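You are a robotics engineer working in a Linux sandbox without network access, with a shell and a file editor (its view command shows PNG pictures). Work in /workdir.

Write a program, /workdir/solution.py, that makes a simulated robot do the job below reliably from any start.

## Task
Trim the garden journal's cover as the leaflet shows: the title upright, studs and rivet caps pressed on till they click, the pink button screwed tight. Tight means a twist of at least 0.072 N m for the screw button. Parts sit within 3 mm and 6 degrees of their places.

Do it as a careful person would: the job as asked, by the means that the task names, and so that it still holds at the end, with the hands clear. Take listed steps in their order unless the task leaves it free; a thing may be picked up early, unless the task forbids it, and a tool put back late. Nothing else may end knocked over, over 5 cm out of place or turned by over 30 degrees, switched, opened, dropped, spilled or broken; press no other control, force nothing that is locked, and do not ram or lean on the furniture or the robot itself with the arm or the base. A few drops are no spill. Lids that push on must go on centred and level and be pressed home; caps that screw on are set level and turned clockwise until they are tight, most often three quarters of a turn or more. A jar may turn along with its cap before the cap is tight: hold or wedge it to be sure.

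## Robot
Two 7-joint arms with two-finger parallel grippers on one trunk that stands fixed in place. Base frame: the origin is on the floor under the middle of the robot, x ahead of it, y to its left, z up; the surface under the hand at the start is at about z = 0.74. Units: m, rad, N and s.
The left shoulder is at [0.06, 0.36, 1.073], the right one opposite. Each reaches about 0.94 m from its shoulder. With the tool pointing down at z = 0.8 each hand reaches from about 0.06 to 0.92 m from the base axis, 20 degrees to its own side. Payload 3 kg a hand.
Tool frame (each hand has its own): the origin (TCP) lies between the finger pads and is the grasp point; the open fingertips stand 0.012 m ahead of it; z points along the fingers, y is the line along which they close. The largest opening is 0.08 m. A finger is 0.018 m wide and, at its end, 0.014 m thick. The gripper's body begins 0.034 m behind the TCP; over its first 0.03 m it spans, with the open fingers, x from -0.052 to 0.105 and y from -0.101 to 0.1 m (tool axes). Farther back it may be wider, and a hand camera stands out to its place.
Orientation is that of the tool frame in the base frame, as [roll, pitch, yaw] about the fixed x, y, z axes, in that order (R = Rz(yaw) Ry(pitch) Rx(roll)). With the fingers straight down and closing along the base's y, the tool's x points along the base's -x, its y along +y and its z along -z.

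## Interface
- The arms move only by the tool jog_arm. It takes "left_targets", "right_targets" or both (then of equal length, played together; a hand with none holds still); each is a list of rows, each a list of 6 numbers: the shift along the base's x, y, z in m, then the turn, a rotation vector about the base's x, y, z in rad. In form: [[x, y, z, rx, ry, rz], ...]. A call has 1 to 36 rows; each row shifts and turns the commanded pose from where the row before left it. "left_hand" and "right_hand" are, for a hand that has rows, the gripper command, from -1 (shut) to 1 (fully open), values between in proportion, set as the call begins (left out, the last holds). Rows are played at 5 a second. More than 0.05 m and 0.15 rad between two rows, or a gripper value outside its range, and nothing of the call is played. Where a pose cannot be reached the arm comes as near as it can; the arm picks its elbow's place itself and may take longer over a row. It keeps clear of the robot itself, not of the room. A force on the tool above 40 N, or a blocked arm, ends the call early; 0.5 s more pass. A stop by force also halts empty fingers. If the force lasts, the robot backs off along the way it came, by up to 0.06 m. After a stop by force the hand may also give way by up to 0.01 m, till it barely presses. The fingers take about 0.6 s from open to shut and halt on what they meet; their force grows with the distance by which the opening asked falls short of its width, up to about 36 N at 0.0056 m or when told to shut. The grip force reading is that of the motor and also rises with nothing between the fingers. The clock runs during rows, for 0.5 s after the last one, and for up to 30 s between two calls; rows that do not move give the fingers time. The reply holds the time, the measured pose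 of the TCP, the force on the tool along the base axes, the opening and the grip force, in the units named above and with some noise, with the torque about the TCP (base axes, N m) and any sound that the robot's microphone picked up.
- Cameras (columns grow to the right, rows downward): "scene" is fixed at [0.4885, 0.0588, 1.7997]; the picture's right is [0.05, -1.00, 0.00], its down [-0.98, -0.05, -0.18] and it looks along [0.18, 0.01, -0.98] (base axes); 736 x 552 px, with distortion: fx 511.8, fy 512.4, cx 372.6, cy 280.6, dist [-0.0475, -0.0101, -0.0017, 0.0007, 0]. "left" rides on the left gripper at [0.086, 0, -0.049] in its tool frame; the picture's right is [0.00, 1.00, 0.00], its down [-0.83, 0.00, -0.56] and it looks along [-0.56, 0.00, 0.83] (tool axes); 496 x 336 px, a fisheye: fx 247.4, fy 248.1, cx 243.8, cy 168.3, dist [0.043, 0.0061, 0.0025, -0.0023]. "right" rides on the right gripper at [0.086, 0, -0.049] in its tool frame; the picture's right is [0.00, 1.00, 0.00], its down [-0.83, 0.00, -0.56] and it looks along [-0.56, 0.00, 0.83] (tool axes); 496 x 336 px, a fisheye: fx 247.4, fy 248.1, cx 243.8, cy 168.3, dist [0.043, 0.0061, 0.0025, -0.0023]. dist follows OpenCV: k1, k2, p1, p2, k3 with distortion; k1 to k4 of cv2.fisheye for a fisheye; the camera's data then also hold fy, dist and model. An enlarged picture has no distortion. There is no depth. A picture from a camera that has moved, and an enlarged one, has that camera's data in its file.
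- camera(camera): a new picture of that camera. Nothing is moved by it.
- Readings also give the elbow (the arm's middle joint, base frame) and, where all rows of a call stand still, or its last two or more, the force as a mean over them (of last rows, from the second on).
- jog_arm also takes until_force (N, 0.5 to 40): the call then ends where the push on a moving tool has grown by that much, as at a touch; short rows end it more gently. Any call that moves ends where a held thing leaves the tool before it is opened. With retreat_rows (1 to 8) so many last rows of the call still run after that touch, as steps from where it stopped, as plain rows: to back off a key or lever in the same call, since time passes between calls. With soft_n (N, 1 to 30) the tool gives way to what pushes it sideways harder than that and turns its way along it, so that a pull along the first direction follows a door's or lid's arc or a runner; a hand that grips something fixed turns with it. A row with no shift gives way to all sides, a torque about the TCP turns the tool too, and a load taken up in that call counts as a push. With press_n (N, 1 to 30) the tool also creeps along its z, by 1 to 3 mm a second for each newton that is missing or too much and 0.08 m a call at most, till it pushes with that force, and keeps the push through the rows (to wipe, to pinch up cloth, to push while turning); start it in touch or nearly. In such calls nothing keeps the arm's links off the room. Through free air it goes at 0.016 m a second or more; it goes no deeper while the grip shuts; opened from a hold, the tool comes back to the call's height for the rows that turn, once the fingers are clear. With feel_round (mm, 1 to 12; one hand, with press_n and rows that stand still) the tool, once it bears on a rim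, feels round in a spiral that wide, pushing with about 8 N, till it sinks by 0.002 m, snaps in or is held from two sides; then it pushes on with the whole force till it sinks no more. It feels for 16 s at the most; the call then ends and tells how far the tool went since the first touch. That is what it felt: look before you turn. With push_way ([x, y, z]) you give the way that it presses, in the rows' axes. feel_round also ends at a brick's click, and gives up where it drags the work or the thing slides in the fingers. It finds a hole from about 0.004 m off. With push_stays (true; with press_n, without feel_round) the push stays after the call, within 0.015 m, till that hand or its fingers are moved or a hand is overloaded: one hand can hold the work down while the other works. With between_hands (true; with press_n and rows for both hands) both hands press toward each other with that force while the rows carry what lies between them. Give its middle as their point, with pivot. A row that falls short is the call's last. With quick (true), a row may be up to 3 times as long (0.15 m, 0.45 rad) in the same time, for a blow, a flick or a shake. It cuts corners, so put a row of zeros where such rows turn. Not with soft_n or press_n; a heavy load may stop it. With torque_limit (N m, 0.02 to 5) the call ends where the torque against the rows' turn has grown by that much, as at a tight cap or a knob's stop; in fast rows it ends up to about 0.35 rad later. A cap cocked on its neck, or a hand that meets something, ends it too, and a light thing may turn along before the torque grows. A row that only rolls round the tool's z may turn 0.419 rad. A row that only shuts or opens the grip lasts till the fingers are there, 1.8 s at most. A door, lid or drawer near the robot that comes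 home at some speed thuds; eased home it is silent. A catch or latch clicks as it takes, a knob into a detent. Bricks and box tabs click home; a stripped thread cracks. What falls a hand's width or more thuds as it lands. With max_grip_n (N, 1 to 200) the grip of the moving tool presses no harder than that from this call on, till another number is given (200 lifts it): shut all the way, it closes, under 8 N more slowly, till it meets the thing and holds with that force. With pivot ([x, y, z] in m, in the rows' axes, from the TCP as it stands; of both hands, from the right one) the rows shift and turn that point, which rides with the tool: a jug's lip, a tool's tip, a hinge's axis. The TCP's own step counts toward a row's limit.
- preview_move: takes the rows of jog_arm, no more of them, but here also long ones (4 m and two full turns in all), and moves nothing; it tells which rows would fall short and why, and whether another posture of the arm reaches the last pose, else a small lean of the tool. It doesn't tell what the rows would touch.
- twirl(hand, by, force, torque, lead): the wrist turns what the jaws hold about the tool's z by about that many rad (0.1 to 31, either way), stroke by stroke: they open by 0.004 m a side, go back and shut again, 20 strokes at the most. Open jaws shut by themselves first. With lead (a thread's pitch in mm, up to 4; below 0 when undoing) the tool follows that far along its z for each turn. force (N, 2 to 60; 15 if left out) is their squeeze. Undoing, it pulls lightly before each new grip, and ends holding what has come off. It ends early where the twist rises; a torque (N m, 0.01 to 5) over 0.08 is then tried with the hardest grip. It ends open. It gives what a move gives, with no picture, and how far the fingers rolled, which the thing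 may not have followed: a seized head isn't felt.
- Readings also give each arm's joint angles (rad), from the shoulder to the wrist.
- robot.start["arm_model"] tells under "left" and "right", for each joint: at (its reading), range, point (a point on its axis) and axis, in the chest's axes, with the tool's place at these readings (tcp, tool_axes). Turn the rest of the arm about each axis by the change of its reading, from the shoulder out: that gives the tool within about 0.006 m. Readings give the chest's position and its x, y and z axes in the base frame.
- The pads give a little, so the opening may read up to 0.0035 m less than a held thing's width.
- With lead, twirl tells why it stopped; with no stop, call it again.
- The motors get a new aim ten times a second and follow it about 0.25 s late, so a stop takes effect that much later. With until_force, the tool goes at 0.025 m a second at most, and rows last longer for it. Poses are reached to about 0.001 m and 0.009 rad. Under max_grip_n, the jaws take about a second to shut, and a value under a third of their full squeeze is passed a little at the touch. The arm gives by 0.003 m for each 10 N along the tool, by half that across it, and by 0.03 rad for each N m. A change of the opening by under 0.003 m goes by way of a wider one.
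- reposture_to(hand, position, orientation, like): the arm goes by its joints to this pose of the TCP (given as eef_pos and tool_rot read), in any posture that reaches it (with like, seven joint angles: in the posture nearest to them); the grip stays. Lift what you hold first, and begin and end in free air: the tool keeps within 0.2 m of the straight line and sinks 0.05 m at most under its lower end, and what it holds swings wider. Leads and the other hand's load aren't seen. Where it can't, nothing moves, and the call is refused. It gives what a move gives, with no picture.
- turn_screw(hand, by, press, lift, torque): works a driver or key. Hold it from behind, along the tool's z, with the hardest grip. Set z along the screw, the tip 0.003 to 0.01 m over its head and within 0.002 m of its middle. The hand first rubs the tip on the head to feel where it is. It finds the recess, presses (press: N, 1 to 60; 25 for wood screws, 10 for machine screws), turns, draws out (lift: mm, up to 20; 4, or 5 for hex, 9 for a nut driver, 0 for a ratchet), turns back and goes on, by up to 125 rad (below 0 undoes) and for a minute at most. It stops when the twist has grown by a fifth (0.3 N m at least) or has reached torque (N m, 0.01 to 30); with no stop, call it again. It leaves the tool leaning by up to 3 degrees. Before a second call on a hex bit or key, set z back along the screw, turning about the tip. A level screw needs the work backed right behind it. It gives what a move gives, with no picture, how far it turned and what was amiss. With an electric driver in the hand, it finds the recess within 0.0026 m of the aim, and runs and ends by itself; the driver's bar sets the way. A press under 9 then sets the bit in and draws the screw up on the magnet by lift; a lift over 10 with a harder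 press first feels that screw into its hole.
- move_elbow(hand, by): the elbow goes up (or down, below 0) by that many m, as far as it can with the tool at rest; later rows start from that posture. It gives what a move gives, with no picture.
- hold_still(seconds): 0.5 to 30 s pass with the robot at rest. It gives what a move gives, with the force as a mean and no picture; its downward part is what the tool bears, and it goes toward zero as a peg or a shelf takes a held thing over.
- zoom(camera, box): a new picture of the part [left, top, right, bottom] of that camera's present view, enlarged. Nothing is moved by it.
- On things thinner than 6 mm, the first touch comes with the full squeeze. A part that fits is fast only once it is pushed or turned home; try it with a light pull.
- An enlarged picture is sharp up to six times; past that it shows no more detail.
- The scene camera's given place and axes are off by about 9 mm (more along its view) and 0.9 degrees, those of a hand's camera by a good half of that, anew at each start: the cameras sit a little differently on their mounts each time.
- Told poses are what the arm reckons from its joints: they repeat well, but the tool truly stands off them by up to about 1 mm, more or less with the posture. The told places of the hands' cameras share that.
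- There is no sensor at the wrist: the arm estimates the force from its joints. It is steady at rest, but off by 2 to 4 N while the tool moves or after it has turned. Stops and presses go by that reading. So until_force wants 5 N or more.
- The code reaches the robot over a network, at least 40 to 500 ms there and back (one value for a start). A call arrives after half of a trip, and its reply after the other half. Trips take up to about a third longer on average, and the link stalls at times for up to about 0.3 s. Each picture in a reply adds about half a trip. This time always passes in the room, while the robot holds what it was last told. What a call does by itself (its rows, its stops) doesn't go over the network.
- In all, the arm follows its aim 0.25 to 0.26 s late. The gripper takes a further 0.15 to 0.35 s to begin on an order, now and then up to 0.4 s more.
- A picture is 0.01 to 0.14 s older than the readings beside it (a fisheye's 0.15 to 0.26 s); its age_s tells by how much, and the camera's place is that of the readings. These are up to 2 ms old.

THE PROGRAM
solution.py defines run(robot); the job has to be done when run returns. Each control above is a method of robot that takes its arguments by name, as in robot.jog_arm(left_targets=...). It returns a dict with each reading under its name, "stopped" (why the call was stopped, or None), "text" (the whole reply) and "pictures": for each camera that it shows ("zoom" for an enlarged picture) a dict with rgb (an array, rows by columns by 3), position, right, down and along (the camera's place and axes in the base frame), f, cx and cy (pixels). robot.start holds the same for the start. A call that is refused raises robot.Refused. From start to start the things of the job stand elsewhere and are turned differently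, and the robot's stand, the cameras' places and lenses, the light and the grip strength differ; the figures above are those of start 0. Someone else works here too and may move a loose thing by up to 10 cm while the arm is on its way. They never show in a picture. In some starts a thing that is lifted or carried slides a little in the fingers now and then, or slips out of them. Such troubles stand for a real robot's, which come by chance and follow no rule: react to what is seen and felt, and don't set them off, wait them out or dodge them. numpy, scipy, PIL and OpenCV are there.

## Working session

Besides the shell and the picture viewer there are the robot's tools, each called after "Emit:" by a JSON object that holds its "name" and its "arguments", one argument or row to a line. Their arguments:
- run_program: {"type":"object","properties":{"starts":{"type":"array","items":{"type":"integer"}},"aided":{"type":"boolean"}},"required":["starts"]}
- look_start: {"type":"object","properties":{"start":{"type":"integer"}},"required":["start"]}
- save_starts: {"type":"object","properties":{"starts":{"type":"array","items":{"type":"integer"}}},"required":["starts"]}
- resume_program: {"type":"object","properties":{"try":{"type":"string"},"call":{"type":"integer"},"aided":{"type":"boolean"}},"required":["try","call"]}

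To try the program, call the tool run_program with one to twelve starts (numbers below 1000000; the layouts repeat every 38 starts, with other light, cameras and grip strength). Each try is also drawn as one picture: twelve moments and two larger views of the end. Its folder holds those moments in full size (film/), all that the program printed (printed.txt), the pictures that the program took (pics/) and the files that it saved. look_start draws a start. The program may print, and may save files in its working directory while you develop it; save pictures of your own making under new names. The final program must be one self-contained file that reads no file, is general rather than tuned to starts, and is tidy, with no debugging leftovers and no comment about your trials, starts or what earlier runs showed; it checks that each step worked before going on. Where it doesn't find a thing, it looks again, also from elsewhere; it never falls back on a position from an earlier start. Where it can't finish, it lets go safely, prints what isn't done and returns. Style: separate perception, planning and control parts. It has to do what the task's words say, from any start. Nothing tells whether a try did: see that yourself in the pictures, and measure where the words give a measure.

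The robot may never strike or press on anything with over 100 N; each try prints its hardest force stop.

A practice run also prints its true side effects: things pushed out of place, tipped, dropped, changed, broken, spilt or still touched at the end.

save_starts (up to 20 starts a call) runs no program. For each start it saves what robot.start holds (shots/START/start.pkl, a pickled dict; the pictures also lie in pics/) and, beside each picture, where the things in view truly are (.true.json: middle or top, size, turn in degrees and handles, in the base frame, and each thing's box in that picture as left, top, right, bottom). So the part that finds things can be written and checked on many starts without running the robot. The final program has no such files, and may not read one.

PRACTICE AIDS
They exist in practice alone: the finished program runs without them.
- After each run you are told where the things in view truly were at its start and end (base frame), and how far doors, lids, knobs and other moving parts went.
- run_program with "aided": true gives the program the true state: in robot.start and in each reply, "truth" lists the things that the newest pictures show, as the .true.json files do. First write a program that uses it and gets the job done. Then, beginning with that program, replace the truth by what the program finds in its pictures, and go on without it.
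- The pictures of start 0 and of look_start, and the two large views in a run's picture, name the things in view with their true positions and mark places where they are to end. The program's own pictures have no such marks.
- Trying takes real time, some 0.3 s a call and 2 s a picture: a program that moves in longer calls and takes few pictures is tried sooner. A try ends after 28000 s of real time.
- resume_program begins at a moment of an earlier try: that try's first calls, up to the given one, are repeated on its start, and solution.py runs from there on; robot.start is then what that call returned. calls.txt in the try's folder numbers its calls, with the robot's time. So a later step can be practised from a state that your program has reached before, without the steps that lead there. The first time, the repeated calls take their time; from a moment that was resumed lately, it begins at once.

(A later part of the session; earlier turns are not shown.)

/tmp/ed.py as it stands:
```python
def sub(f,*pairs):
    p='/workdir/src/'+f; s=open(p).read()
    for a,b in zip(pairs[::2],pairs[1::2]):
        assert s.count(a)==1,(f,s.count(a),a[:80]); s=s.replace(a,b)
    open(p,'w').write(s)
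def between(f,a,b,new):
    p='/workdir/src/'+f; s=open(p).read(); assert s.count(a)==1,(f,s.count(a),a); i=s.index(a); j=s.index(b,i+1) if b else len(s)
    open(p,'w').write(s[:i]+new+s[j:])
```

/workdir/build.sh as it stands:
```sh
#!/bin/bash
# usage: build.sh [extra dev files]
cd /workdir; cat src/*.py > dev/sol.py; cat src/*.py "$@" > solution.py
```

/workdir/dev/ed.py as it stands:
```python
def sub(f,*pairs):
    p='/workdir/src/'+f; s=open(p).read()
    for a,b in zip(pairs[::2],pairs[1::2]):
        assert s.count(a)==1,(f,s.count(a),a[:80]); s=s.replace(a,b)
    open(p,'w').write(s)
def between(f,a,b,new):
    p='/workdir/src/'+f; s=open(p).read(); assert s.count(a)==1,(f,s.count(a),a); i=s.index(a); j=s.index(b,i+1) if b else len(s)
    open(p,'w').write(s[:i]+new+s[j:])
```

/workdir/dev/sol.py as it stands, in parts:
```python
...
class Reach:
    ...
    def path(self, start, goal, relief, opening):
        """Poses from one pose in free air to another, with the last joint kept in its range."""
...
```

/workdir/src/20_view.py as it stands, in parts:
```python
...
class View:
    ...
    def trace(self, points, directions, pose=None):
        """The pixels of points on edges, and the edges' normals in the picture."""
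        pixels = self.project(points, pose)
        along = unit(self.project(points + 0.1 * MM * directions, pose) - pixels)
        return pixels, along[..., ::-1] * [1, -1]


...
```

```bash
cd /workdir; tail -n +301 src/50_job.py; cat dev/trace.py dev/many.py dev/drop.py dev/sm.py
```

```text
            return self.set_down()
        place = min((place for place in places if plans[place]), key=lambda place: plans[place].cost)
        plan, held = self.line_up(place, plans[place], reliefs[place])
        self.thread_on(place, plan, held)
        if kind in SNAP_ONS and not self.clicked:
            arm.press(LIGHT_PRESS)
            if not self.clicked:
                arm.press(1.5 * LIGHT_PRESS, feel_round=2)
        self.let_go(plan.opening)
        return place

    # ------------------------------------------------------------ making a part fast

    def over_knob(self, place, height, opening):
        """Go over a knob in its place. Returns the nearly upright pose with the fingertips at a height over its seat."""
        arm, seat = self.arm, (self.scene.journal @ place.pose).at
        plan = hand_over(arm.reach, seat + height * UP, self.scene.relief(place=place), opening)
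        if plan is None:
            raise Setback("the hand cannot get over the part")
        self.travel(plan.tool, opening)
        arm.settle(plan.tool.moved((place.kind.shape.height + place.play + 2 * MM - height) * UP))
        return plan.tool

    def press_from_above(self, place):
        self.arm.feel_to(self.over_knob(place, place.kind.shape.height, 0).at[2])
        self.arm.press(FIRM_PRESS)
        self.let_go(0)

    def screw_tight(self, place, afresh):
        """Turn the button till the twist is there; `afresh` first undoes it, in case that it sits askew."""
        arm, opening = self.arm, BUTTON.width + 12 * MM
        tool = self.over_knob(place, 4.5 * MM, opening)
        if arm.feel_to(tool.at[2]) > 3 * MM:
            raise Setback("the fingers do not get round the button")
        if afresh:
            arm.twirl(-3 * np.pi, 2 * TIGHT)
            arm.open(opening)
        for _ in range(6):
            arm.settle(Pose(tool.at, turn(tilt_of(tool.axes) - tilt_of(arm.tool.axes)) @ arm.tool.axes))
            if arm.twirl(4 * np.pi, TIGHT) and arm.twirl(1.0, TIGHT):
                return self.let_go(opening)
        raise Setback("the button does not come tight")

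    def sits_home(self, place):
        """Look whether a part sits in its place, all the way down."""
        expected, views = Thing(place.kind, self.scene.journal @ place.pose), []
        for enough in self.close_views(expected, self.arm.reach.yaw(self.arm.tool)):
            views.append(self.look_at(expected))
            found = measure(views, expected) if enough else None
            if found and self.scene.is_on(found, place, 2 * MM):
                return True
        return False

    def make_fast(self, place):
        """Finish the work on a part that has been put on its place, and check it."""
        kind = place.kind
        if kind is BUTTON:
            for afresh in (False, True):
                self.screw_tight(place, afresh)
                if self.sits_home(place):
                    return
        elif kind.is_knob:
            if not self.clicked:
                self.press_from_above(place)
            if self.clicked or self.sits_home(place):
                return
        elif self.sits_home(place):
            return
        raise Setback("the part does not sit in its place")

    def press_again(self):
        """Go over the caps and studs, the latest first, while there are fewer clicks than parts."""
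        pressed = [place for place in self.scene.fitted if place.kind in SNAP_ONS]
        for place in reversed(pressed):
            if self.clicks < len(pressed):
                self.use(self.nearer_arm((self.scene.journal @ place.pose).at))
                self.press_from_above(place)
        return True

    # ------------------------------------------------------------ the course of the job

    def push_to(self, knob, goal):
        """Push a knob to a spot with the held frame. Returns the knob as it is afterwards."""
        arm, scene, slide = self.arm, self.scene, (goal - knob.pose.at) * [1, 1, 0]
        plan = stroke(arm.reach, self.load.pose, knob, slide, scene.relief(pick=knob))
        if plan is None:
            return knob
        run_up = RUN_UP * unit(slide)
        self.travel(plan.tool.moved(-run_up))
        arm.settle(plan.tool.moved(20 * MM * UP - run_up))
        if arm.feel_to(plan.tool.at[2], 5 * MM) < 3 * MM:
            arm.follow([arm.tool.moved(run_up + slide)], 4 * MM, until_force=TOUCH)
        arm.move(arm.tool.moved(-run_up), self.above(arm.tool.moved(-slide)), stride=15 * MM)
        scene.forget(knob)
        seen = scene.sightings(arm.look(screens=[self.load.corners]), knob.kind, 0)
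        knob = nearest(seen, goal, 40 * MM) or replace(knob, pose=knob.pose.moved(slide))
        scene.note(knob)
        return knob

    def push_into_reach(self, knob):
        """Push a knob to where it can be gripped, with the label frame as a long finger. False if there is no way."""
        scene, frame = self.scene, self.find(FRAME)[0]
        for reach in sorted(self.reaches, key=lambda reach: flat_distance(reach.shoulder, knob.middle)):
            grip = pusher_grip(reach, frame, scene)
            if push_route(self.reaches, reach, grip.tool.inverse() @ frame.pose if grip else pusher_hold(50), knob, scene):
                break
        else:
            return False
        fetch = partial(pusher_grip, reach) if grip else partial(best_grip, self.reaches)
        self.pick(*self.go_to(frame, partial(fetch, scene=scene)))
        for _ in range(5 if grip else 0):
            for goal in push_route(self.reaches, reach, self.load.pose, knob, scene):
                knob = self.push_to(knob, goal)
                if flat_distance(knob.middle, goal) > 8 * MM:
                    break
            if best_grip(self.reaches, knob, scene, dearest=HARD):
                break
        self.set_down()
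        return True

    def bring_nearer(self):
        """Move one knob that will be awkward to grip later. Returns whether there is none left that can be moved."""
        scene = self.scene
        for kind in KNOBS:
            self.find(kind)
        plan = partial(best_grip, self.reaches, scene=scene)
        trimmed = replace(scene, fitted=[place for stage in STAGES for place in stage])
        grips = {knob: plan(knob) for knob in scene.all_of(*KNOBS) if not plan(knob, scene=trimmed, dearest=EASY)}
        for awkward in sorted(grips, key=lambda knob: grips[knob].cost if grips[knob] else np.inf):
            knob, grip = self.go_to(awkward, plan)
            if grip:
                self.pick(knob, grip)
                self.set_down()
            if grip or self.push_into_reach(knob):
                return False
        return True

    def fit_next(self, stage):
        """Take one part of a stage a step nearer to its place. Returns whether the stage is done."""
        scene = self.scene
        places = [place for place in stage if place not in scene.fitted]
        plan = partial(best_grip, self.reaches, places=places, scene=scene)
        parts = sorted(self.find(stage[0].kind), key=lambda part: (part.middle[2] < scene.journal.at[2], part.middle[1]))
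        part, grip = self.go_to(next(filter(plan, parts), parts[0]), plan)
        self.earlier_clicks = self.clicks
        place = next((place for place in places if scene.is_on(part, place, place.play)), None)
        if place is None and grip is None:
            self.draw_out(part)
        elif place is None:
            self.pick(part, grip)
            place = self.put_on(places)
        if place:
            scene.forget(part)
            try:
                self.make_fast(place)
            except Setback:
                scene.note(Thing(place.kind, scene.journal @ place.pose))
                raise
            scene.fitted.append(place)
        return all(place in scene.fitted for place in stage)

    def recover(self):
        """After a setback: get the hand clear, look at what lies under it, and empty it."""
        arm = self.arm
        arm.jog([STILL] * 3)
        if self.load and arm.opening < 3 * MM:
            self.load = None
        arm.feel_to(self.above(arm.tool).at[2], 5 * MM)
        self.scene.scan([arm.look(screens=[self.load.corners] if self.load else [])], KNOBS)
        if self.load:
            self.set_down()

    def persist(self, step, tries):
        """Repeat a step till it is done, recovering from each setback. Returns whether it got done."""
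        set_back = False
        for _ in range(tries):
            try:
                if set_back or self.load:
                    self.recover()
                if self.arm.twisted:
                    self.park()
                set_back = False
                if step():
                    return True
            except (Setback, self.robot.Refused) as setback:
                print(f"Setback: {setback}.")
                set_back = True
        return False

    def stand_clear(self):
        """Put down whatever the hand still holds and take it away."""
        if not self.persist(lambda: not self.load, 3):
            self.arm.feel_to(self.scene.table, 5 * MM)
            self.let_go(self.arm.opening + 10 * MM)
        self.park()

    def work(self):
        self.survey()
        self.persist(self.bring_nearer, 2 * TRIES_PER_PART)
        for stage in STAGES:
            if not self.persist(partial(self.fit_next, stage), TRIES_PER_PART * len(stage)):
                return
            if stage[0].kind in SNAP_ONS:
                self.persist(self.press_again, 2)

    def run(self):
        for part_of_job in (self.work, self.stand_clear):
            try:
                part_of_job()
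            except (Setback, self.robot.Refused) as setback:
                print(f"Stopped: {setback}.")
        fitted = self.scene.fitted if self.scene else []
        missing = [place.name for stage in STAGES for place in stage if place not in fitted]
        print("Not done: " + "; ".join(missing) if missing else "The cover is trimmed.")


def run(robot):
    Job(robot).run()


# ---- dev tracing
import pickle, time, sys, traceback
_T=open('trace.txt','w',buffering=1); _LOG=[]; _ST={'clock':0,'n':0,'truth':[]}
np.set_printoptions(precision=1,suppress=True,linewidth=220)
def _f(x):
    if isinstance(x,Pose): return f"P{x.at*1e3} y{x.yaw/DEG:.1f} t{x.tilt/DEG:.1f}"
    if isinstance(x,Thing): return f"<{x.kind.name.split()[-1]} {_f(x.pose)} s{x.score:.2f}>"
    if isinstance(x,Fit): return f"<fit {_f(x.pose)} s{x.support:.2f} v{x.in_view:.2f}>"
    if isinstance(x,Grip): return f"<grip c{x.cost:.1f} {_f(x.tool)} o{x.opening*1e3:.0f}>"
    if isinstance(x,(Kind,Place)): return x.name
    if isinstance(x,Arm): return x.side
    if isinstance(x,(list,tuple)): return '['+' '.join(filter(None,map(_f,x)))+']'
    if isinstance(x,(bool,np.bool_,str)) or x is None: return str(x)[:90]
    if isinstance(x,(float,int,np.floating)): return f"{x:.4g}"
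    return ''
def _say(*a): print(f"{_ST['n']:3d} {_ST['clock']:5.0f}",*a,file=_T)
def _wrap(owner,name,args=False,pre=False):
    get=(lambda:owner[name]) if isinstance(owner,dict) else (lambda:getattr(owner,name)); fn=get()
    def w(*a,**k):
        if pre: _say('>',name,_f(a[-1:] if name=='pick' else a))
        r=fn(*a,**k)
        if name=='refine_journal':
            if a[3]<.01: _say('  journal',_f(r[0]),len(r[1]))
        elif name=='best_grip': pass
        elif name=='sits_home' and r: pass
        elif not pre: _say(' ',name,_f(a) if args else '',k or '','->',_f(r),(f"@{a[0].tool.at*1e3} F{_ST.get(a[0].side)}" if isinstance(a[0],Arm) else ''),_near(r,a))
        return r
    owner.__setitem__(name,w) if isinstance(owner,dict) else setattr(owner,name,w)
def _near(r,a):
    if isinstance(r,Pose) and isinstance(a[0],View) and isinstance(a[1],Kind): r=Thing(a[1],a[0].tool@r)
    if not isinstance(r,Thing): return ''
    c=[t for t in _ST['truth'] if t['name']==r.kind.name]
    if not c: return ''
    m=r.pose.outward(r.kind.middle+[0.0254*(r.kind is KEY),0,0]); t=min(c,key=lambda t:np.linalg.norm(t['centre']-m))
    return f"ERR {(m-t['centre'])*1e3} yaw {wrap(r.pose.yaw-t['yaw']*DEG,r.kind.symmetry or 1e-6)/DEG:.1f} tilt {r.pose.tilt/DEG:.0f}/{t['tilt']}"
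class _Robot:
    def __init__(s,r): s.r=r; s.start=r.start; s.Refused=r.Refused; _LOG.append(('start',{},r.start))
    def __getattr__(s,n):
        def call(**k):
            r=('HOOK' in globals() and HOOK(s,n,k)) or getattr(s.r,n)(**k); _ST['n']+=1; _ST['clock']=r.get('clock') or _ST['clock']; _ST['truth']=r.get('truth') or _ST['truth']
            for side in ('left','right'): _ST[side]=r.get(side+'_ft_force',_ST.get(side))
            q=dict(r); q['pictures']={c:{**p,'rgb':cv2.imencode('.png',p['rgb'],[cv2.IMWRITE_PNG_COMPRESSION,1])[1]} for c,p in (r.get('pictures') or {}).items()}
            _LOG.append((n,k,q))
            for l in r['text'].split('\n'):
                if l.startswith(('heard','stopped','fingers rolled','the left tool','the right tool')) or 'reach' in l: _say('      !',l[:130])
            return r
        return call
for _n in ('measure','measure_in_hand','refine_journal','best_grip','calibrate','find_journal'): _wrap(globals(),_n)
for _n in ('search','pick','set_down','line_up','screw_tight','use','examine','push_into_reach','press_from_above'):
    if hasattr(Job,_n): _wrap(Job,_n,pre=True)
for _n in ('feel_to','press','twirl'): _wrap(Arm,_n,True)
_wrap(Job,'sits_home'); _wrap(Job,'push_to')
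_survey=Job.survey
def _s(self):
    _ST['job']=self; _survey(self); _say('things',*map(_f,self.scene.things))
Job.survey=_s
_init=Setback.__init__
def _i(self,*a):
    _say('SETBACK',*a); Exception.__init__(self,*a); _ST['sb']=_ST.get('sb',0)+1
    if _ST['sb']>globals().get('MAXSB',6): raise SystemExit
Setback.__init__=_i
_run=run
def run(robot):
    try: _run(_Robot(robot))
    finally:
        _say('cpu',time.process_time()); pickle.dump(_LOG,open('log.pkl','wb'))
MAXSB=30


# ---- dev: injected drops
import random
MAXSB=25
_DROP={'seen':None,'n':0,'rng':None}
DROP_P={CARD:.6,FRAME:.5,KEY:.6,ROSETTE:.4,BEZEL:.4,CAP:.3,STUD:.2,BUTTON:.5}
def HOOK(s,n,k):
    job=_ST.get('job')
    if n!='jog_arm' or not job or not job.load or job.load is _DROP['seen']: return
    side=job.arm.side; rows=k[side+'_targets']
    if np.abs(np.array(rows)[:,:2]).sum()<.04: return
    _DROP['seen']=job.load; rng=_DROP['rng']=_DROP['rng'] or random.Random(str(s.start['left_eef_pos']))
    kind=job.load.kind; times=_DROP.get(kind,0)
    if rng.random()>DROP_P[kind] or times>=(2 if kind in SNAP_ONS else 1): return
    _DROP[kind]=times+1
    w=job.arm.opening; i=rng.randint(0,max(0,len(rows)-6))
    if i: s.r.jog_arm(**{side+'_targets':rows[:i]})
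    r=s.r.jog_arm(**{side+'_targets':rows[i:i+5],side+'_hand':min(1,2*(w+.012)/.08-1)}); heard=[l for l in r['text'].split('\n') if l.startswith('heard')]
    r=dict(s.r.jog_arm(**{side+'_targets':[STILL]*3,side+'_hand':-1}))
    r['stopped']='DROPPED '+kind.name; _say('INJECT',kind.name,heard,np.array(r[side+'_eef_pos'])*1e3); _DROP['kind']=kind
    return r
_rec=Job.recover
def _r(self):
    _rec(self); kind=_DROP.pop('kind',None)
    if kind:
        t=self.robot.r.camera(camera='scene').get('truth') or []
        t=sorted([x for x in t+_ST['truth'] if x['name']==kind.name],key=lambda x:(-round(x['tilt']/10),flat_distance(x['centre'],self.arm.tool.at)))[:1]
        _say('LANDED',*[(np.array(x['centre'])*1e3,x['yaw'],x['tilt']) for x in t])
Job.recover=_r
"""summary of traced runs: python3 dev/sm.py 019"""
import sys,glob,re
for d in sorted(glob.glob(f'/workdir/runs/{sys.argv[1]}_*'),key=lambda d:int(d.split('start')[1])):
    try: L=open(d+'/trace.txt').read().splitlines()
    except OSError: print(d,'no trace'); continue
    P=open(d+'/printed.txt').read().strip().splitlines()
    print('==',d.split('/')[-1],'snaps',sum('snap' in l for l in L),'picks',sum('> pick' in l for l in L),' '.join(L[-1].split()[:4])[:22],'|',P[-1][:70] if P else '')
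    for l in L:
        if re.search('SETBACK(?! DROP| stopped)|INJECT|LANDED|> search|> set_down|feel_round|> push|> press_from|heard: (?!snap)|passed its|left the|reach|blocked',l): print('   ',re.sub(' +',' ',l)[:120])
```

```bash
cd /workdir; python3 - <<'E'
import sys; sys.path.insert(0,'dev')
from ed import sub
sub('dev/trace.py',"'push_into_reach','press_from_above')","'push_into_reach','press_from_above','draw_out')")
sub('dev/trace.py',"for _n in ('feel_to','press','twirl')","for _n in ('feel_to','press','twirl','draw_along','untwist')")
sub('dev/sm.py',"> push|","> push|draw_|untwist|")
E
./build.sh dev/trace.py dev/many.py; python3 -c "import solution"
```

```text
Traceback (most recent call last):
  File "<stdin>", line 3, in <module>
  File "/workdir/dev/ed.py", line 2, in sub
    p='/workdir/src/'+f; s=open(p).read()
                           ~~~~^^^
FileNotFoundError: [Errno 2] No such file or directory: '/workdir/src/dev/trace.py'
```

Emit:
{"name": "run_program", "arguments": {
  "starts": [79,82,86,15,16,78,3],
  "aided": true
}}

```text
start 79: the program ran to its end; ended at 628 s after 235 calls; force stops 0; side effects: none; picture: runs/027_start79/film.png
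truly, at the start (base frame, m): title card middle [0.855, 0.315, 0.758], turned -86.0 degrees; label frame middle [0.79, 0.311, 0.759], turned -86.0 degrees; lace rosette middle [0.716, 0.341, 0.759], turned -86.0 degrees; copper bezel middle [0.721, 0.258, 0.76], turned -86.0 degrees; key charm middle [0.755, -0.185, 0.759], turned -91.0 degrees; corner stud middle [0.507, -0.101, 0.746], turned -120.0 degrees; corner stud middle [0.852, -0.3, 0.746], turned -59.0 degrees; corner stud middle [0.539, 0.053, 0.746], turned 44.0 degrees; corner stud middle [0.773, -0.1, 0.746], turned 78.0 degrees; rivet cap middle [0.869, -0.068, 0.745], turned -56.0 degrees; rivet cap middle [0.686, -0.105, 0.745], turned 19.0 degrees; rivet cap middle [0.814, -0.116, 0.745], turned -165.0 degrees; screw button middle [0.884, 0.044, 0.748], turned -69.0 degrees; charm rest middle [0.755, -0.184, 0.751], turned -91.0 degrees; garden journal middle [0.74, 0.1, 0.774], turned -90.0 degrees; peg board middle [0.783, 0.31, 0.751], turned -86.0 degrees
truly, at the end (base frame, m): title card middle [0.79, 0.096, 0.783], turned -90.0 degrees; label frame middle [0.789, 0.096, 0.787], turned -90.0 degrees; lace rosette middle [0.717, 0.341, 0.759], turned -86.0 degrees; copper bezel middle [0.722, 0.258, 0.76], turned -86.0 degrees; key charm middle [0.755, -0.185, 0.759], turned -91.0 degrees; corner stud middle [0.507, -0.101, 0.746], turned -120.0 degrees; corner stud middle [0.852, -0.3, 0.746], turned -59.0 degrees; corner stud middle [0.539, 0.053, 0.746], turned 44.0 degrees; corner stud middle [0.773, -0.1, 0.746], turned 78.0 degrees; rivet cap middle [0.6, -0.06, 0.745], turned -176.0 degrees; rivet cap middle [0.686, -0.105, 0.745], turned 19.0 degrees; rivet cap middle [0.814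, -0.116, 0.745], turned -165.0 degrees; screw button middle [0.884, 0.044, 0.748], turned -69.0 degrees
Setback: stopped in row 9 (left hand): the held thing left the tool; the commanded pose is now the measured one.
Setback: the part is not where it was seen.
Setback: no hand can get at the key charm.
Setback: no hand can get at the key charm.
Setback: no hand can get at the key charm.
Setback: no hand can get at the key charm.
Setback: no hand can get at the key charm.
Setback: no hand can get at the key charm.
Setback: no hand can get at the key charm.
Setback: no hand can get at the key charm.
Not done: key charm (key); rivet cap (label, spine side); rivet cap (label, open side); rivet cap (key); lace rosette (screw); copper bezel (screw); screw button (screw); corner stud (head, spine side); corner stud (head, open side); corner stud (foot, spine side); corner stud (foot, open side)

start 82: the program ran to its end; ended at 500 s after 198 calls; force stops 0; side effects: none; picture: runs/027_start82/film.png
truly, at the start (base frame, m): title card middle [0.864, 0.433, 0.758], turned -82.0 degrees; label frame middle [0.8, 0.424, 0.759], turned -82.0 degrees; lace rosette middle [0.724, 0.448, 0.759], turned -82.0 degrees; copper bezel middle [0.736, 0.366, 0.76], turned -82.0 degrees; key charm middle [0.691, -0.009, 0.759], turned -61.0 degrees; corner stud middle [0.7, -0.108, 0.746], turned 79.0 degrees; corner stud middle [0.801, 0.031, 0.746], turned 47.0 degrees; corner stud middle [0.504, -0.075, 0.746], turned -29.0 degrees; corner stud middle [0.815, -0.219, 0.746], turned 44.0 degrees; rivet cap middle [0.675, 0.075, 0.745], turned 14.0 degrees; rivet cap middle [0.697, -0.222, 0.745], turned 171.0 degrees; rivet cap middle [0.635, -0.126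, 0.745], turned 76.0 degrees; screw button middle [0.597, 0.017, 0.748], turned 92.0 degrees; peg board middle [0.793, 0.423, 0.751], turned -82.0 degrees; garden journal middle [0.74, 0.2, 0.774], turned -90.0 degrees
truly, at the end (base frame, m): title card middle [0.457, 0.08, 0.741], turned -80.0 degrees; label frame middle [0.8, 0.424, 0.759], turned -82.0 degrees; lace rosette middle [0.723, 0.448, 0.759], turned -82.0 degrees; copper bezel middle [0.735, 0.366, 0.76], turned -82.0 degrees; key charm middle [0.691, -0.009, 0.759], turned -61.0 degrees; corner stud middle [0.7, -0.108, 0.746], turned 79.0 degrees; corner stud middle [0.801, 0.031, 0.746], turned 47.0 degrees; corner stud middle [0.504, -0.075, 0.746], turned -29.0 degrees; corner stud middle [0.815, -0.219, 0.746], turned 44.0 degrees; rivet cap middle [0.675, 0.075, 0.745], turned 14.0 degrees; rivet cap middle [0.697, -0.222, 0.745], turned 171.0 degrees; rivet cap middle [0.635, -0.126, 0.745], turned 76.0 degrees; screw button middle [0.597, 0.017, 0.748], turned 92.0 degrees
Setback: the part is not where it was seen.
Setback: stopped in row 5 (left hand): the held thing left the tool; the commanded pose is now the measured one.
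Not done: title card (label, spine side and label, open side); label frame (label, spine side and label, open side); key charm (key); rivet cap (label, spine side); rivet cap (label, open side); rivet cap (key); lace rosette (screw); copper bezel (screw); screw button (screw); corner stud (head, spine side); corner stud (head, open side); corner stud (foot, spine side); corner stud (foot, open side)

start 86: the program ran to its end; ended at 1046 s after 432 calls; force stops 0; side effects: none; picture: runs/027_start86/film.png
truly, at the start (base frame, m): title card middle [0.804, 0.412, 0.758], turned -74.0 degrees; label frame middle [0.742, 0.395, 0.759], turned -74.0 degrees; lace rosette middle [0.663, 0.409, 0.759], turned -74.0 degrees; copper bezel middle [0.685, 0.329, 0.76], turned -74.0 degrees; key charm middle [0.642, -0.124, 0.759], turned -118.0 degrees; corner stud middle [0.81, 0.017, 0.746], turned 25.0 degrees; corner stud middle [0.523, -0.043, 0.746], turned -159.0 degrees; corner stud middle [0.726, 0.021, 0.746], turned 154.0 degrees; corner stud middle [0.573, -0.163, 0.746], turned 171.0 degrees; rivet cap middle [0.625, -0.201, 0.745], turned 87.0 degrees; rivet cap middle [0.827, -0.077, 0.745], turned -62.0 degrees; rivet cap middle [0.477, -0.234, 0.745], turned -166.0 degrees; screw button middle [0.394, -0.144, 0.748], turned 49.0 degrees; charm rest middle [0.642, -0.124, 0.751], turned -118.0 degrees; garden journal middle [0.69, 0.15, 0.774], turned -90.0 degrees; peg board middle [0.735, 0.393, 0.751], turned -74.0 degrees
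truly, at the end (base frame, m): title card middle [0.74, 0.146, 0.783], turned -90.0 degrees; label frame middle [0.74, 0.146, 0.787], turned -90.0 degrees; lace rosette middle [0.68, 0.146, 0.784], turned -60.0 degrees; copper bezel middle [0.681, 0.146, 0.789], turned -86.0 degrees; key charm middle [0.628, 0.144, 0.784], turned -90.0 degrees; corner stud middle [0.607, 0.2, 0.788], turned -4.0 degrees; corner stud middle [0.775, 0.2, 0.788], turned -85.0 degrees; corner stud middle [0.775, 0.092, 0.788], turned 153.0 degrees; corner stud middle [0.607, 0.092, 0.788], turned -179.0 degrees; rivet cap middle [0.74, 0.181, 0.795], turned 78.0 degrees; rivet cap middle [0.74, 0.111, 0.795], turned -40.0 degrees; rivet cap middle [0.628, 0.17, 0.792], turned -126.0 degrees; screw button middle [0.681, 0.146, 0.8], turned 81.0 degrees
Setback: the part is not where it was seen.
Setback: the part does not lie in the fingers as it should.
Setback: the part keeps shifting in the fingers.
Setback: stopped in row 12 (left hand): the held thing left the tool; the commanded pose is now the measured one.
The cover is trimmed.

start 15: the program ran to its end; ended at 1006 s after 422 calls; force stops 0; side effects: none; picture: runs/027_start15/film.png
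truly, at the start (base frame, m): title card middle [0.811, 0.348, 0.758], turned -76.0 degrees; label frame middle [0.748, 0.332, 0.759], turned -76.0 degrees; lace rosette middle [0.669, 0.348, 0.759], turned -76.0 degrees; copper bezel middle [0.69, 0.268, 0.76], turned -76.0 degrees; key charm middle [0.788, -0.146, 0.759], turned -116.0 degrees; corner stud middle [0.886, -0.043, 0.746], turned 37.0 degrees; corner stud middle [0.858, -0.171, 0.746], turned -37.0 degrees; corner stud middle [0.633, -0.316, 0.746], turned 51.0 degrees; corner stud middle [0.61, -0.047, 0.746], turned 167.0 degrees; rivet cap middle [0.561, -0.03, 0.745], turned -42.0 degrees; rivet cap middle [0.843, -0.014, 0.745], turned 123.0 degrees; rivet cap middle [0.681, -0.302, 0.745], turned 34.0 degrees; screw button middle [0.692, -0.027, 0.748], turned -120.0 degrees; charm rest middle [0.788, -0.145, 0.751], turned -116.0 degrees; garden journal middle [0.74, 0.1, 0.774], turned -90.0 degrees; peg board middle [0.74, 0.33, 0.751], turned -76.0 degrees
truly, at the end (base frame, m): title card middle [0.79, 0.096, 0.783], turned -91.0 degrees; label frame middle [0.79, 0.095, 0.787], turned -90.0 degrees; lace rosette middle [0.731, 0.096, 0.784], turned -60.0 degrees; copper bezel middle [0.731, 0.096, 0.789], turned -92.0 degrees; key charm middle [0.678, 0.094, 0.784], turned -90.0 degrees; corner stud middle [0.825, 0.15, 0.788], turned -54.0 degrees; corner stud middle [0.657, 0.15, 0.788], turned 32.0 degrees; corner stud middle [0.657, 0.042, 0.788], turned 80.0 degrees; corner stud middle [0.825, 0.042, 0.788], turned -143.0 degrees; rivet cap middle [0.79, 0.131, 0.795], turned -23.0 degrees; rivet cap middle [0.79, 0.061, 0.795], turned -168.0 degrees; rivet cap middle [0.678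, 0.12, 0.792], turned 53.0 degrees; screw button middle [0.731, 0.096, 0.8], turned -116.0 degrees
Setback: the part did not come up with the fingers.
The cover is trimmed.

start 16: the program ran to its end; ended at 983 s after 365 calls; force stops 0; side effects: none; picture: runs/027_start16/film.png
truly, at the start (base frame, m): title card middle [0.672, 0.29, 0.758], turned -94.0 degrees; label frame middle [0.607, 0.295, 0.759], turned -94.0 degrees; lace rosette middle [0.537, 0.334, 0.759], turned -94.0 degrees; copper bezel middle [0.532, 0.251, 0.76], turned -94.0 degrees; key charm middle [0.748, -0.176, 0.759], turned -119.0 degrees; corner stud middle [0.437, -0.108, 0.746], turned 161.0 degrees; corner stud middle [0.694, -0.091, 0.746], turned -117.0 degrees; corner stud middle [0.788, -0.088, 0.746], turned 31.0 degrees; corner stud middle [0.787, -0.354, 0.746], turned -116.0 degrees; rivet cap middle [0.678, -0.375, 0.745], turned -64.0 degrees; rivet cap middle [0.487, -0.247, 0.745], turned -141.0 degrees; rivet cap middle [0.486, -0.001, 0.745], turned 137.0 degrees; screw button middle [0.547, -0.157, 0.748], turned 137.0 degrees; charm rest middle [0.748, -0.175, 0.751], turned -119.0 degrees; peg board middle [0.599, 0.295, 0.751], turned -94.0 degrees; garden journal middle [0.69, 0.05, 0.774], turned -90.0 degrees
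truly, at the end (base frame, m): title card middle [0.739, 0.046, 0.783], turned -90.0 degrees; label frame middle [0.74, 0.046, 0.787], turned -91.0 degrees; lace rosette middle [0.681, 0.046, 0.784], turned -90.0 degrees; copper bezel middle [0.681, 0.046, 0.789], turned -106.0 degrees; key charm middle [0.628, 0.045, 0.784], turned -89.0 degrees; corner stud middle [0.607, 0.1, 0.788], turned 161.0 degrees; corner stud middle [0.775, 0.1, 0.788], turned -135.0 degrees; corner stud middle [0.775, -0.008, 0.788], turned -28.0 degrees; corner stud middle [0.607, -0.008, 0.788], turned -85.0 degrees; rivet cap middle [0.74, 0.011, 0.795], turned -34.0 degrees; rivet cap middle [0.628, 0.07, 0.792], turned -120.0 degrees; rivet cap middle [0.74, 0.081, 0.795], turned 157.0 degrees; screw button middle [0.681, 0.046, 0.8], turned 134.0 degrees; peg board middle [0.599, 0.295, 0.751], turned -94.0 degrees
Setback: the part is not where it was seen.
The cover is trimmed.

start 78: the program ran to its end; ended at 1097 s after 383 calls; force stops 0; side effects: none; picture: runs/027_start78/film.png
truly, at the start (base frame, m): title card middle [0.774, 0.358, 0.758], turned -95.0 degrees; label frame middle [0.709, 0.364, 0.759], turned -95.0 degrees; lace rosette middle [0.641, 0.406, 0.759], turned -95.0 degrees; copper bezel middle [0.633, 0.323, 0.76], turned -95.0 degrees; key charm middle [0.767, -0.151, 0.759], turned -125.0 degrees; corner stud middle [0.87, -0.183, 0.746], turned 80.0 degrees; corner stud middle [0.504, 0.131, 0.746], turned -72.0 degrees; corner stud middle [0.544, -0.154, 0.746], turned 107.0 degrees; corner stud middle [0.531, 0.011, 0.746], turned 47.0 degrees; rivet cap middle [0.845, 0.097, 0.745], turned -171.0 degrees; rivet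 cap middle [0.613, -0.097, 0.745], turned -28.0 degrees; rivet cap middle [0.476, -0.073, 0.745], turned -22.0 degrees; screw button middle [0.672, -0.116, 0.748], turned 38.0 degrees; charm rest middle [0.768, -0.15, 0.751], turned -125.0 degrees; peg board middle [0.702, 0.365, 0.751], turned -95.0 degrees; garden journal middle [0.69, 0.1, 0.774], turned -90.0 degrees
truly, at the end (base frame, m): title card middle [0.739, 0.096, 0.783], turned -90.0 degrees; label frame middle [0.739, 0.096, 0.787], turned -90.0 degrees; lace rosette middle [0.68, 0.096, 0.784], turned -91.0 degrees; copper bezel middle [0.68, 0.096, 0.789], turned -122.0 degrees; key charm middle [0.628, 0.094, 0.784], turned -90.0 degrees; corner stud middle [0.607, 0.15, 0.788], turned 148.0 degrees; corner stud middle [0.774, 0.042, 0.788], turned -72.0 degrees; corner stud middle [0.606, 0.042, 0.788], turned 117.0 degrees; corner stud middle [0.775, 0.15, 0.788], turned 47.0 degrees; rivet cap middle [0.74, 0.131, 0.795], turned 139.0 degrees; rivet cap middle [0.628, 0.12, 0.792], turned 7.0 degrees; rivet cap middle [0.739, 0.061, 0.795], turned -2.0 degrees; screw button middle [0.681, 0.096, 0.8], turned 42.0 degrees
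Setback: the part did not come up with the fingers.
The cover is trimmed.

start 3: the program ran to its end; ended at 1301 s after 494 calls; force stops 1, the hardest at 40 N; side effects: none; picture: runs/027_start3/film.png
truly, at the start (base frame, m): title card middle [0.855, 0.315, 0.758], turned -86.0 degrees; label frame middle [0.79, 0.311, 0.759], turned -86.0 degrees; lace rosette middle [0.716, 0.341, 0.759], turned -86.0 degrees; copper bezel middle [0.721, 0.258, 0.76], turned -86.0 degrees; key charm middle [0.755, -0.185, 0.759], turned -91.0 degrees; corner stud middle [0.507, -0.101, 0.746], turned -120.0 degrees; corner stud middle [0.852, -0.3, 0.746], turned -59.0 degrees; corner stud middle [0.539, 0.053, 0.746], turned 44.0 degrees; corner stud middle [0.773, -0.1, 0.746], turned 78.0 degrees; rivet cap middle [0.869, -0.068, 0.745], turned -56.0 degrees; rivet cap middle [0.686, -0.105, 0.745], turned 19.0 degrees; rivet cap middle [0.814, -0.116, 0.745], turned -165.0 degrees; screw button middle [0.884, 0.044, 0.748], turned -69.0 degrees; garden journal middle [0.74, 0.1, 0.774], turned -90.0 degrees; charm rest middle [0.755, -0.184, 0.751], turned -91.0 degrees; peg board middle [0.783, 0.31, 0.751], turned -86.0 degrees
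truly, at the end (base frame, m): title card middle [0.789, 0.096, 0.783], turned -90.0 degrees; label frame middle [0.789, 0.096, 0.787], turned 90.0 degrees; lace rosette middle [0.731, 0.096, 0.784], turned -60.0 degrees; copper bezel middle [0.73, 0.096, 0.789], turned -102.0 degrees; key charm middle [0.678, 0.095, 0.784], turned -90.0 degrees; corner stud middle [0.657, 0.15, 0.788], turned -89.0 degrees; corner stud middle [0.657, 0.042, 0.788], turned 13.0 degrees; corner stud middle [0.825, 0.042, 0.788], turned 94.0 degrees; corner stud middle [0.825, 0.15, 0.788], turned 162.0 degrees; rivet cap middle [0.79, 0.061, 0.795], turned -158.0 degrees; rivet cap middle [0.79, 0.131, 0.795], turned 41.0 degrees; rivet cap middle [0.678, 0.12, 0.792], turned -107.0 degrees; screw button middle [0.731, 0.096, 0.8], turned -8.0 degrees
Setback: the part cannot be fitted as it lies in the fingers.
Setback: the part did not come up with the fingers.
The cover is trimmed.
```

```bash
cd /workdir; sed -i "s/'push_into_reach','press_from_above')/'push_into_reach','press_from_above','draw_out')/; s/for _n in ('feel_to','press','twirl')/for _n in ('feel_to','press','twirl','draw_along','untwist')/" dev/trace.py; sed -i 's/> push|/> push|draw_|untwist|/' dev/sm.py; python3 dev/sm.py 027; cut -c1-210 runs/027_start79/trace.txt | head -90
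```

```text
== 027_start3 snaps 7 picks 19 494 1301 cpu 183.29126 | The cover is trimmed.
     44 125 > set_down []
     55 161 > push_into_reach [<button P[883.6 44.1 741. ] y0.0 t0.0 s0.94>]
     85 255 > set_down []
    103 304 > set_down []
    129 366 SETBACK the part cannot be fitted as it lies in the fingers
    132 370 > set_down []
    147 404 ! stopped in row 1 (left hand): the force on the tool passed its limit at 40 N (the readings are from after the 
    149 408 SETBACK the part did not come up with the fingers
    152 410 > search [title card]
    445 1188 > set_down []
== 027_start15 snaps 7 picks 16 422 1006 cpu 116.10665 | The cover is trimmed.
     46 124 > set_down []
     61 164 > set_down []
    209 441 SETBACK the part did not come up with the fingers
== 027_start16 snaps 7 picks 13 365 982 cpu 111.312096 | The cover is trimmed.
     42 126 SETBACK the part is not where it was seen
== 027_start78 snaps 7 picks 16 383 1096 cpu 102.34436 | The cover is trimmed.
     44 135 > set_down []
     60 183 > set_down []
    147 389 SETBACK the part did not come up with the fingers
== 027_start79 snaps 0 picks 4 235 628 cpu 217.971678 | Not done: key charm (key); rivet cap (label, spine side); rivet cap (l
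     46 124 > set_down []
     57 159 > push_into_reach [<button P[883.3 43.3 739.2] y0.0 t0.0 s0.86>]
     69 209 ! stopped in row 9 (left hand): the held thing left the tool; the commanded pose is now the measured one
     69 209 SETBACK stopped in row 9 (left hand): the held thing left the tool; the commanded pose is now the measured one
     77 225 > push_into_reach [<button P[883.3 43.7 737.7] y0.0 t0.0 s0.78>]
     77 225 > search [label frame]
    135 368 SETBACK the part is not where it was seen
    138 377 > search [label frame]
    162 424 > search [key charm]
    178 474 SETBACK no hand can get at the key charm
    186 494 SETBACK no hand can get at the key charm
    194 515 SETBACK no hand can get at the key charm
    202 536 SETBACK no hand can get at the key charm
    210 556 SETBACK no hand can get at the key charm
    218 577 SETBACK no hand can get at the key charm
    226 598 SETBACK no hand can get at the key charm
    234 618 SETBACK no hand can get at the key charm
== 027_start82 snaps 0 picks 8 198 500 cpu 130.053771 | Not done: title card (label, spine side and label, open side); label f
     42 116 SETBACK the part is not where it was seen
     56 145 > set_down []
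     58 151 ! stopped in row 5 (left hand): the held thing left the tool; the commanded pose is now the measured one
     58 151 SETBACK stopped in row 5 (left hand): the held thing left the tool; the commanded pose is now the measured one
     61 155 > search [title card]
     73 187 > set_down []
     96 250 > set_down []
    114 292 > set_down []
    135 346 > set_down []
    155 395 > set_down []
    173 437 > set_down []
    191 482 > set_down []
== 027_start86 snaps 7 picks 16 432 1046 cpu 119.16785 | The cover is trimmed.
     42 118 SETBACK the part is not where it was seen
     59 156 SETBACK the part does not lie in the fingers as it should
     62 160 > set_down []
    189 393 SETBACK the part keeps shifting in the fingers
    192 396 > set_down []
    365 912 ! heard: thud
    365 912 ! stopped in row 12 (left hand): the held thing left the tool; the commanded pose is now the measured one
    365 912 SETBACK stopped in row 12 (left hand): the held thing left the tool; the commanded pose is now the measured one
  0     0 > use [right]
  0     0 > use [left]
  7    11   find_journal   -> P[727.2  95.7 782. ] y0.1 t0.0  
 17    31   calibrate   -> P[730.   95.9 781.7] y-0.2 t0.0  
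 17    31 > use [right]
 34    66   calibrate   -> P[729.9  96.4 782.6] y0.0 t0.0  
 34    66 things <board P[781.9 310.2 740.6] y3.4 t0.0 s0.68> <rest P[765.2 245.8 740.6] y3.5 t0.0 s0.51> <card P[853.8 314.4 757.6] y93.4 t0.0 s0.79> <frame P[789.1 309.4 757.6] y93.0 t0.0 s0.54> <rosette P[71
 34    66 > use [right]
 34    66 > examine [<cap P[866.  -66.4 740.6] y0.0 t0.0 s0.61> 3.491]
 39   104   measure   -> <cap P[868.7 -67.3 739.6] y-0.8 t2.0 s0.99>  ERR [-0.2  0.8  0.1] yaw -0.0 tilt 2/0
 39   104 > pick [<grip c6.0 P[865.  -68.5 754.7] y20.0 t157.5 o26>]
 39   104 > use [right]
 44   120   feel_to [right 0.7547 0.005]  -> 0.0007248 @[865.5 -69.5 755.4] F[-0.8, 0.3, 0.6] 
 46   124   feel_to [right 0.7694 0.004]  -> 0.0003 @[865.5 -69.5 769.1] F[1.5, -0.7, -1.0] 
 46   124 > set_down []
 49   134   feel_to [right 0.7563 0.005]  -> 0.0008561 @[601.1 -55.9 757.2] F[1.2, 1.4, 0.0] 
 51   138 > use [left]
 52   146 > examine [<button P[883.2  43.6 740.6] y-0.1 t0.0 s0.72> -0.3667]
 57   159   measure   -> <button P[882.4  43.3 739.2] y-0.5 t6.8 s0.86>  ERR [-0.7 -0.7 -0.8] yaw -0.0 tilt 7/0
 57   159 > push_into_reach [<button P[883.3  43.3 739.2] y0.0 t0.0 s0.86>]
 57   159 > use [left]
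 57   159 > examine [<frame P[789.1 309.4 757.6] y93.0 t0.0 s0.54> 1.623]
 62   182   measure   -> <frame P[790.2 310.4 755.7] y93.4 t0.1 s0.88>  ERR [ 0.2 -0.6 -1.4] yaw -0.6 tilt 0/0
 62   182 > pick [<grip c0.8 P[787.8 352.7 764.9] y-86.6 t118.1 o42>]
 62   182 > use [left]
 66   191   feel_to [left 0.7649 0.005]  -> 0.000533 @[788.3 352.3 765.4] F[0.1, 1.3, 0.3] 
 68   194   feel_to [left 0.7795 0.004]  -> 0.0002 @[788.  352.2 779.7] F[-0.1, 0.1, -1.1] 
 69   209       ! stopped in row 9 (left hand): the held thing left the tool; the commanded pose is now the measured one
 69   209 SETBACK stopped in row 9 (left hand): the held thing left the tool; the commanded pose is now the measured one
 71   212   feel_to [left 0.8435 0.005]  -> 0 @[792.6 317.6 843.5] F[0.1, -0.1, 0.0] 
 72   212 > use [left]
 72   212 > examine [<button P[881.1  45.9 739.7] y-0.0 t0.0 s0.64> -0.3651]
 77   225   measure   -> <button P[883.1  43.2 737.7] y0.5 t3.7 s0.78>  ERR [-0.7 -0.3 -2.3] yaw -0.0 tilt 4/0
 77   225 > push_into_reach [<button P[883.3  43.7 737.7] y0.0 t0.0 s0.78>]
 77   225 > search [label frame]
 81   241 > examine [<frame P[938.9 150.4 767.4] y0.0 t0.0 s1.00> -2.777]
 86   251   measure   -> None  
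 86   251 > examine [<frame P[797.9 168.4 784.5] y0.0 t0.0 s1.00> -0.2363]
 91   260   measure   -> None  
 93   268   measure   -> None  
 93   268 > examine [<frame P[737.9 177.4 770.5] y0.0 t0.0 s1.00> -1.11]
 98   278   measure   -> None  
100   286   measure   -> None  
100   286 > examine [<frame P[767.9 168.4 784.5] y0.0 t0.0 s1.00> -1.979]
105   296   measure   -> <frame P[781.6 194.6 761.3] y-24.7 t70.0 s0.73>  ERR [ -10.4 -147.2   11.9] yaw 62.3 tilt 70/0
105   296 > use [left]
105   296 > examine [<card P[853.8 314.4 757.6] y93.4 t0.0 s0.79> 1.63]
110   320   measure   -> <card P[855.2 314.1 755.9] y-86.6 t0.3 s0.93>  ERR [ 0.2 -0.9 -0.7] yaw -0.6 tilt 0/0
110   320 > pick [<grip c5.3 P[854.6 314.1 764.7] y93.4 t174.1 o42>]
110   320 > use [left]
114   332   feel_to [left 0.7647 0.005]  -> 0.0005191 @[855.1 313.6 764.2] F[-0.7, 0.0, 0.4] 
116   335   feel_to [left 0.7783 0.004]  -> 0.0005 @[854.8 313.7 778.8] F[0.3, 1.0, -0.8] 
116   335 > line_up [title card (label, spine side and label, open side) <grip c1.6 P[788.5  95.1 798. ] y89.7 t173.6 o38>]
118   338   journal P[729.8  96.5 781.3] y-0.3 t0.0 5
120   340   measure_in_hand   -> P[ 0.7 -0.1  8.4] y180.0 t174.6  ERR [-0.5 -0.3 -1.2] yaw -0.5 tilt 1/1
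122   344   feel_to [left 0.7975]  -> 0.0008114 @[788.7  94.8 798.3] F[-0.4, 1.2, -0.4] 
128   352   measure   -> <card P[789.7  95.2 780.2] y-90.5 t0.6 s0.90>  ERR [-0.3 -0.8 -1.4] yaw -0.5 tilt 1/0
128   352 > use [left]
128   352 > examine [<frame P[781.6 194.6 761.3] y-24.7 t70.0 s0.73> -1.213]
133   361   measure   -> None  
135   368   measure   -> None  
135   368 SETBACK the part is not where it was seen
137   377   feel_to [left 0.8373 0.005]  -> 0.0003772 @[781.1 192.5 837.7] F[0.0, -0.4, -0.4] 
138   377 > search [label frame]
140   382 > use [left]
140   382 > examine [<frame P[789.8 337.  752.3] y91.7 t0.0 s0.61> -1.541]
145   394   measure   -> <frame P[792.2 339.7 746.6] y92.2 t0.2 s0.86>  ERR [ 0.2 -0.3 -1.5] yaw -0.8 tilt 0/0
145   394 > pick [<grip c2.8 P[792.2 339.7 759.1] y92.2 t179.8 o46>]
145   394 > use [left]
149   405   feel_to [left 0.7561 0.005]  -> 0.002922 @[793.3 339.6 759. ] F[-1.1, 0.4, 4.2] 
151   408   feel_to [left 0.773 0.004]  -> 0.0027 @[792.8 339.8 770.3] F[0.8, 0.0, 0.3] 
151   408 > line_up [label frame (label, spine side and label, open side) <grip c0.1 P[789.2  96.1 796.7] y89.6 t179.9 o42>]
153   411   journal P[729.6  96.4 781.4] y-0.3 t0.0 5
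155   413   measure_in_hand   -> P[ 0.5  0.  12. ] y-0.1 t179.7  ERR [-0.3  0.2 -1.3] yaw -0.2 tilt 0/0
156   416   feel_to [left 0.7963]  -> 0.0002636 @[788.8  95.5 796.6] F[-0.6, 0.2, -1.7] 
162   424   measure   -> <frame P[788.7  95.6 783.9] y89.8 t0.9 s0.71>  ERR [-0.3 -0.4 -1.2] yaw -0.2 tilt 1/0
162   424 > search [key charm]
166   437 > examine [<charm P[904.3 130.7 766.8] y0.0 t0.0 s1.00> -2.747]
171   449   measure   -> <charm P[923.4 161.1 739.7] y-89.1 t45.6 s0.50>  ERR [170.6 320.7 -17.6] yaw 1.9 tilt 46/0
171   449 > use [left]
171   449 > examine [<charm P[923.4 161.1 739.7] y-89.1 t45.6 s0.50> -0.2258]
176   463   measure   -> None  
178   474   measure   -> <charm P[929.5 165.  737. ] y-89.4 t42.8 s0.50>  ERR [176.5 324.6 -20.1] yaw 1.6 tilt 43/0
178   474 SETBACK no hand can get at the key charm
180   484   feel_to [left 0.8742 0.005]  -> 0 @[753.  180.5 874.2] F[0.0, -0.1, 0.1] 
181   484 > use [left]
181   484 > examine [<charm P[929.5 165.  737. ] y-89.4 t42.8 s0.50> -0.22]
186   494   measure   -> <charm P[926.8 167.7 739.1] y-89.3 t41.2 s0.51>  ERR [173.8 327.3 -18.1] yaw 1.7 tilt 41/0
186   494 SETBACK no hand can get at the key charm
188   502   feel_to [left 0.8374 0.005]  -> 0.0002422 @[889.5 126.  837.6] F[0.6, 0.3, 0.7] 
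```

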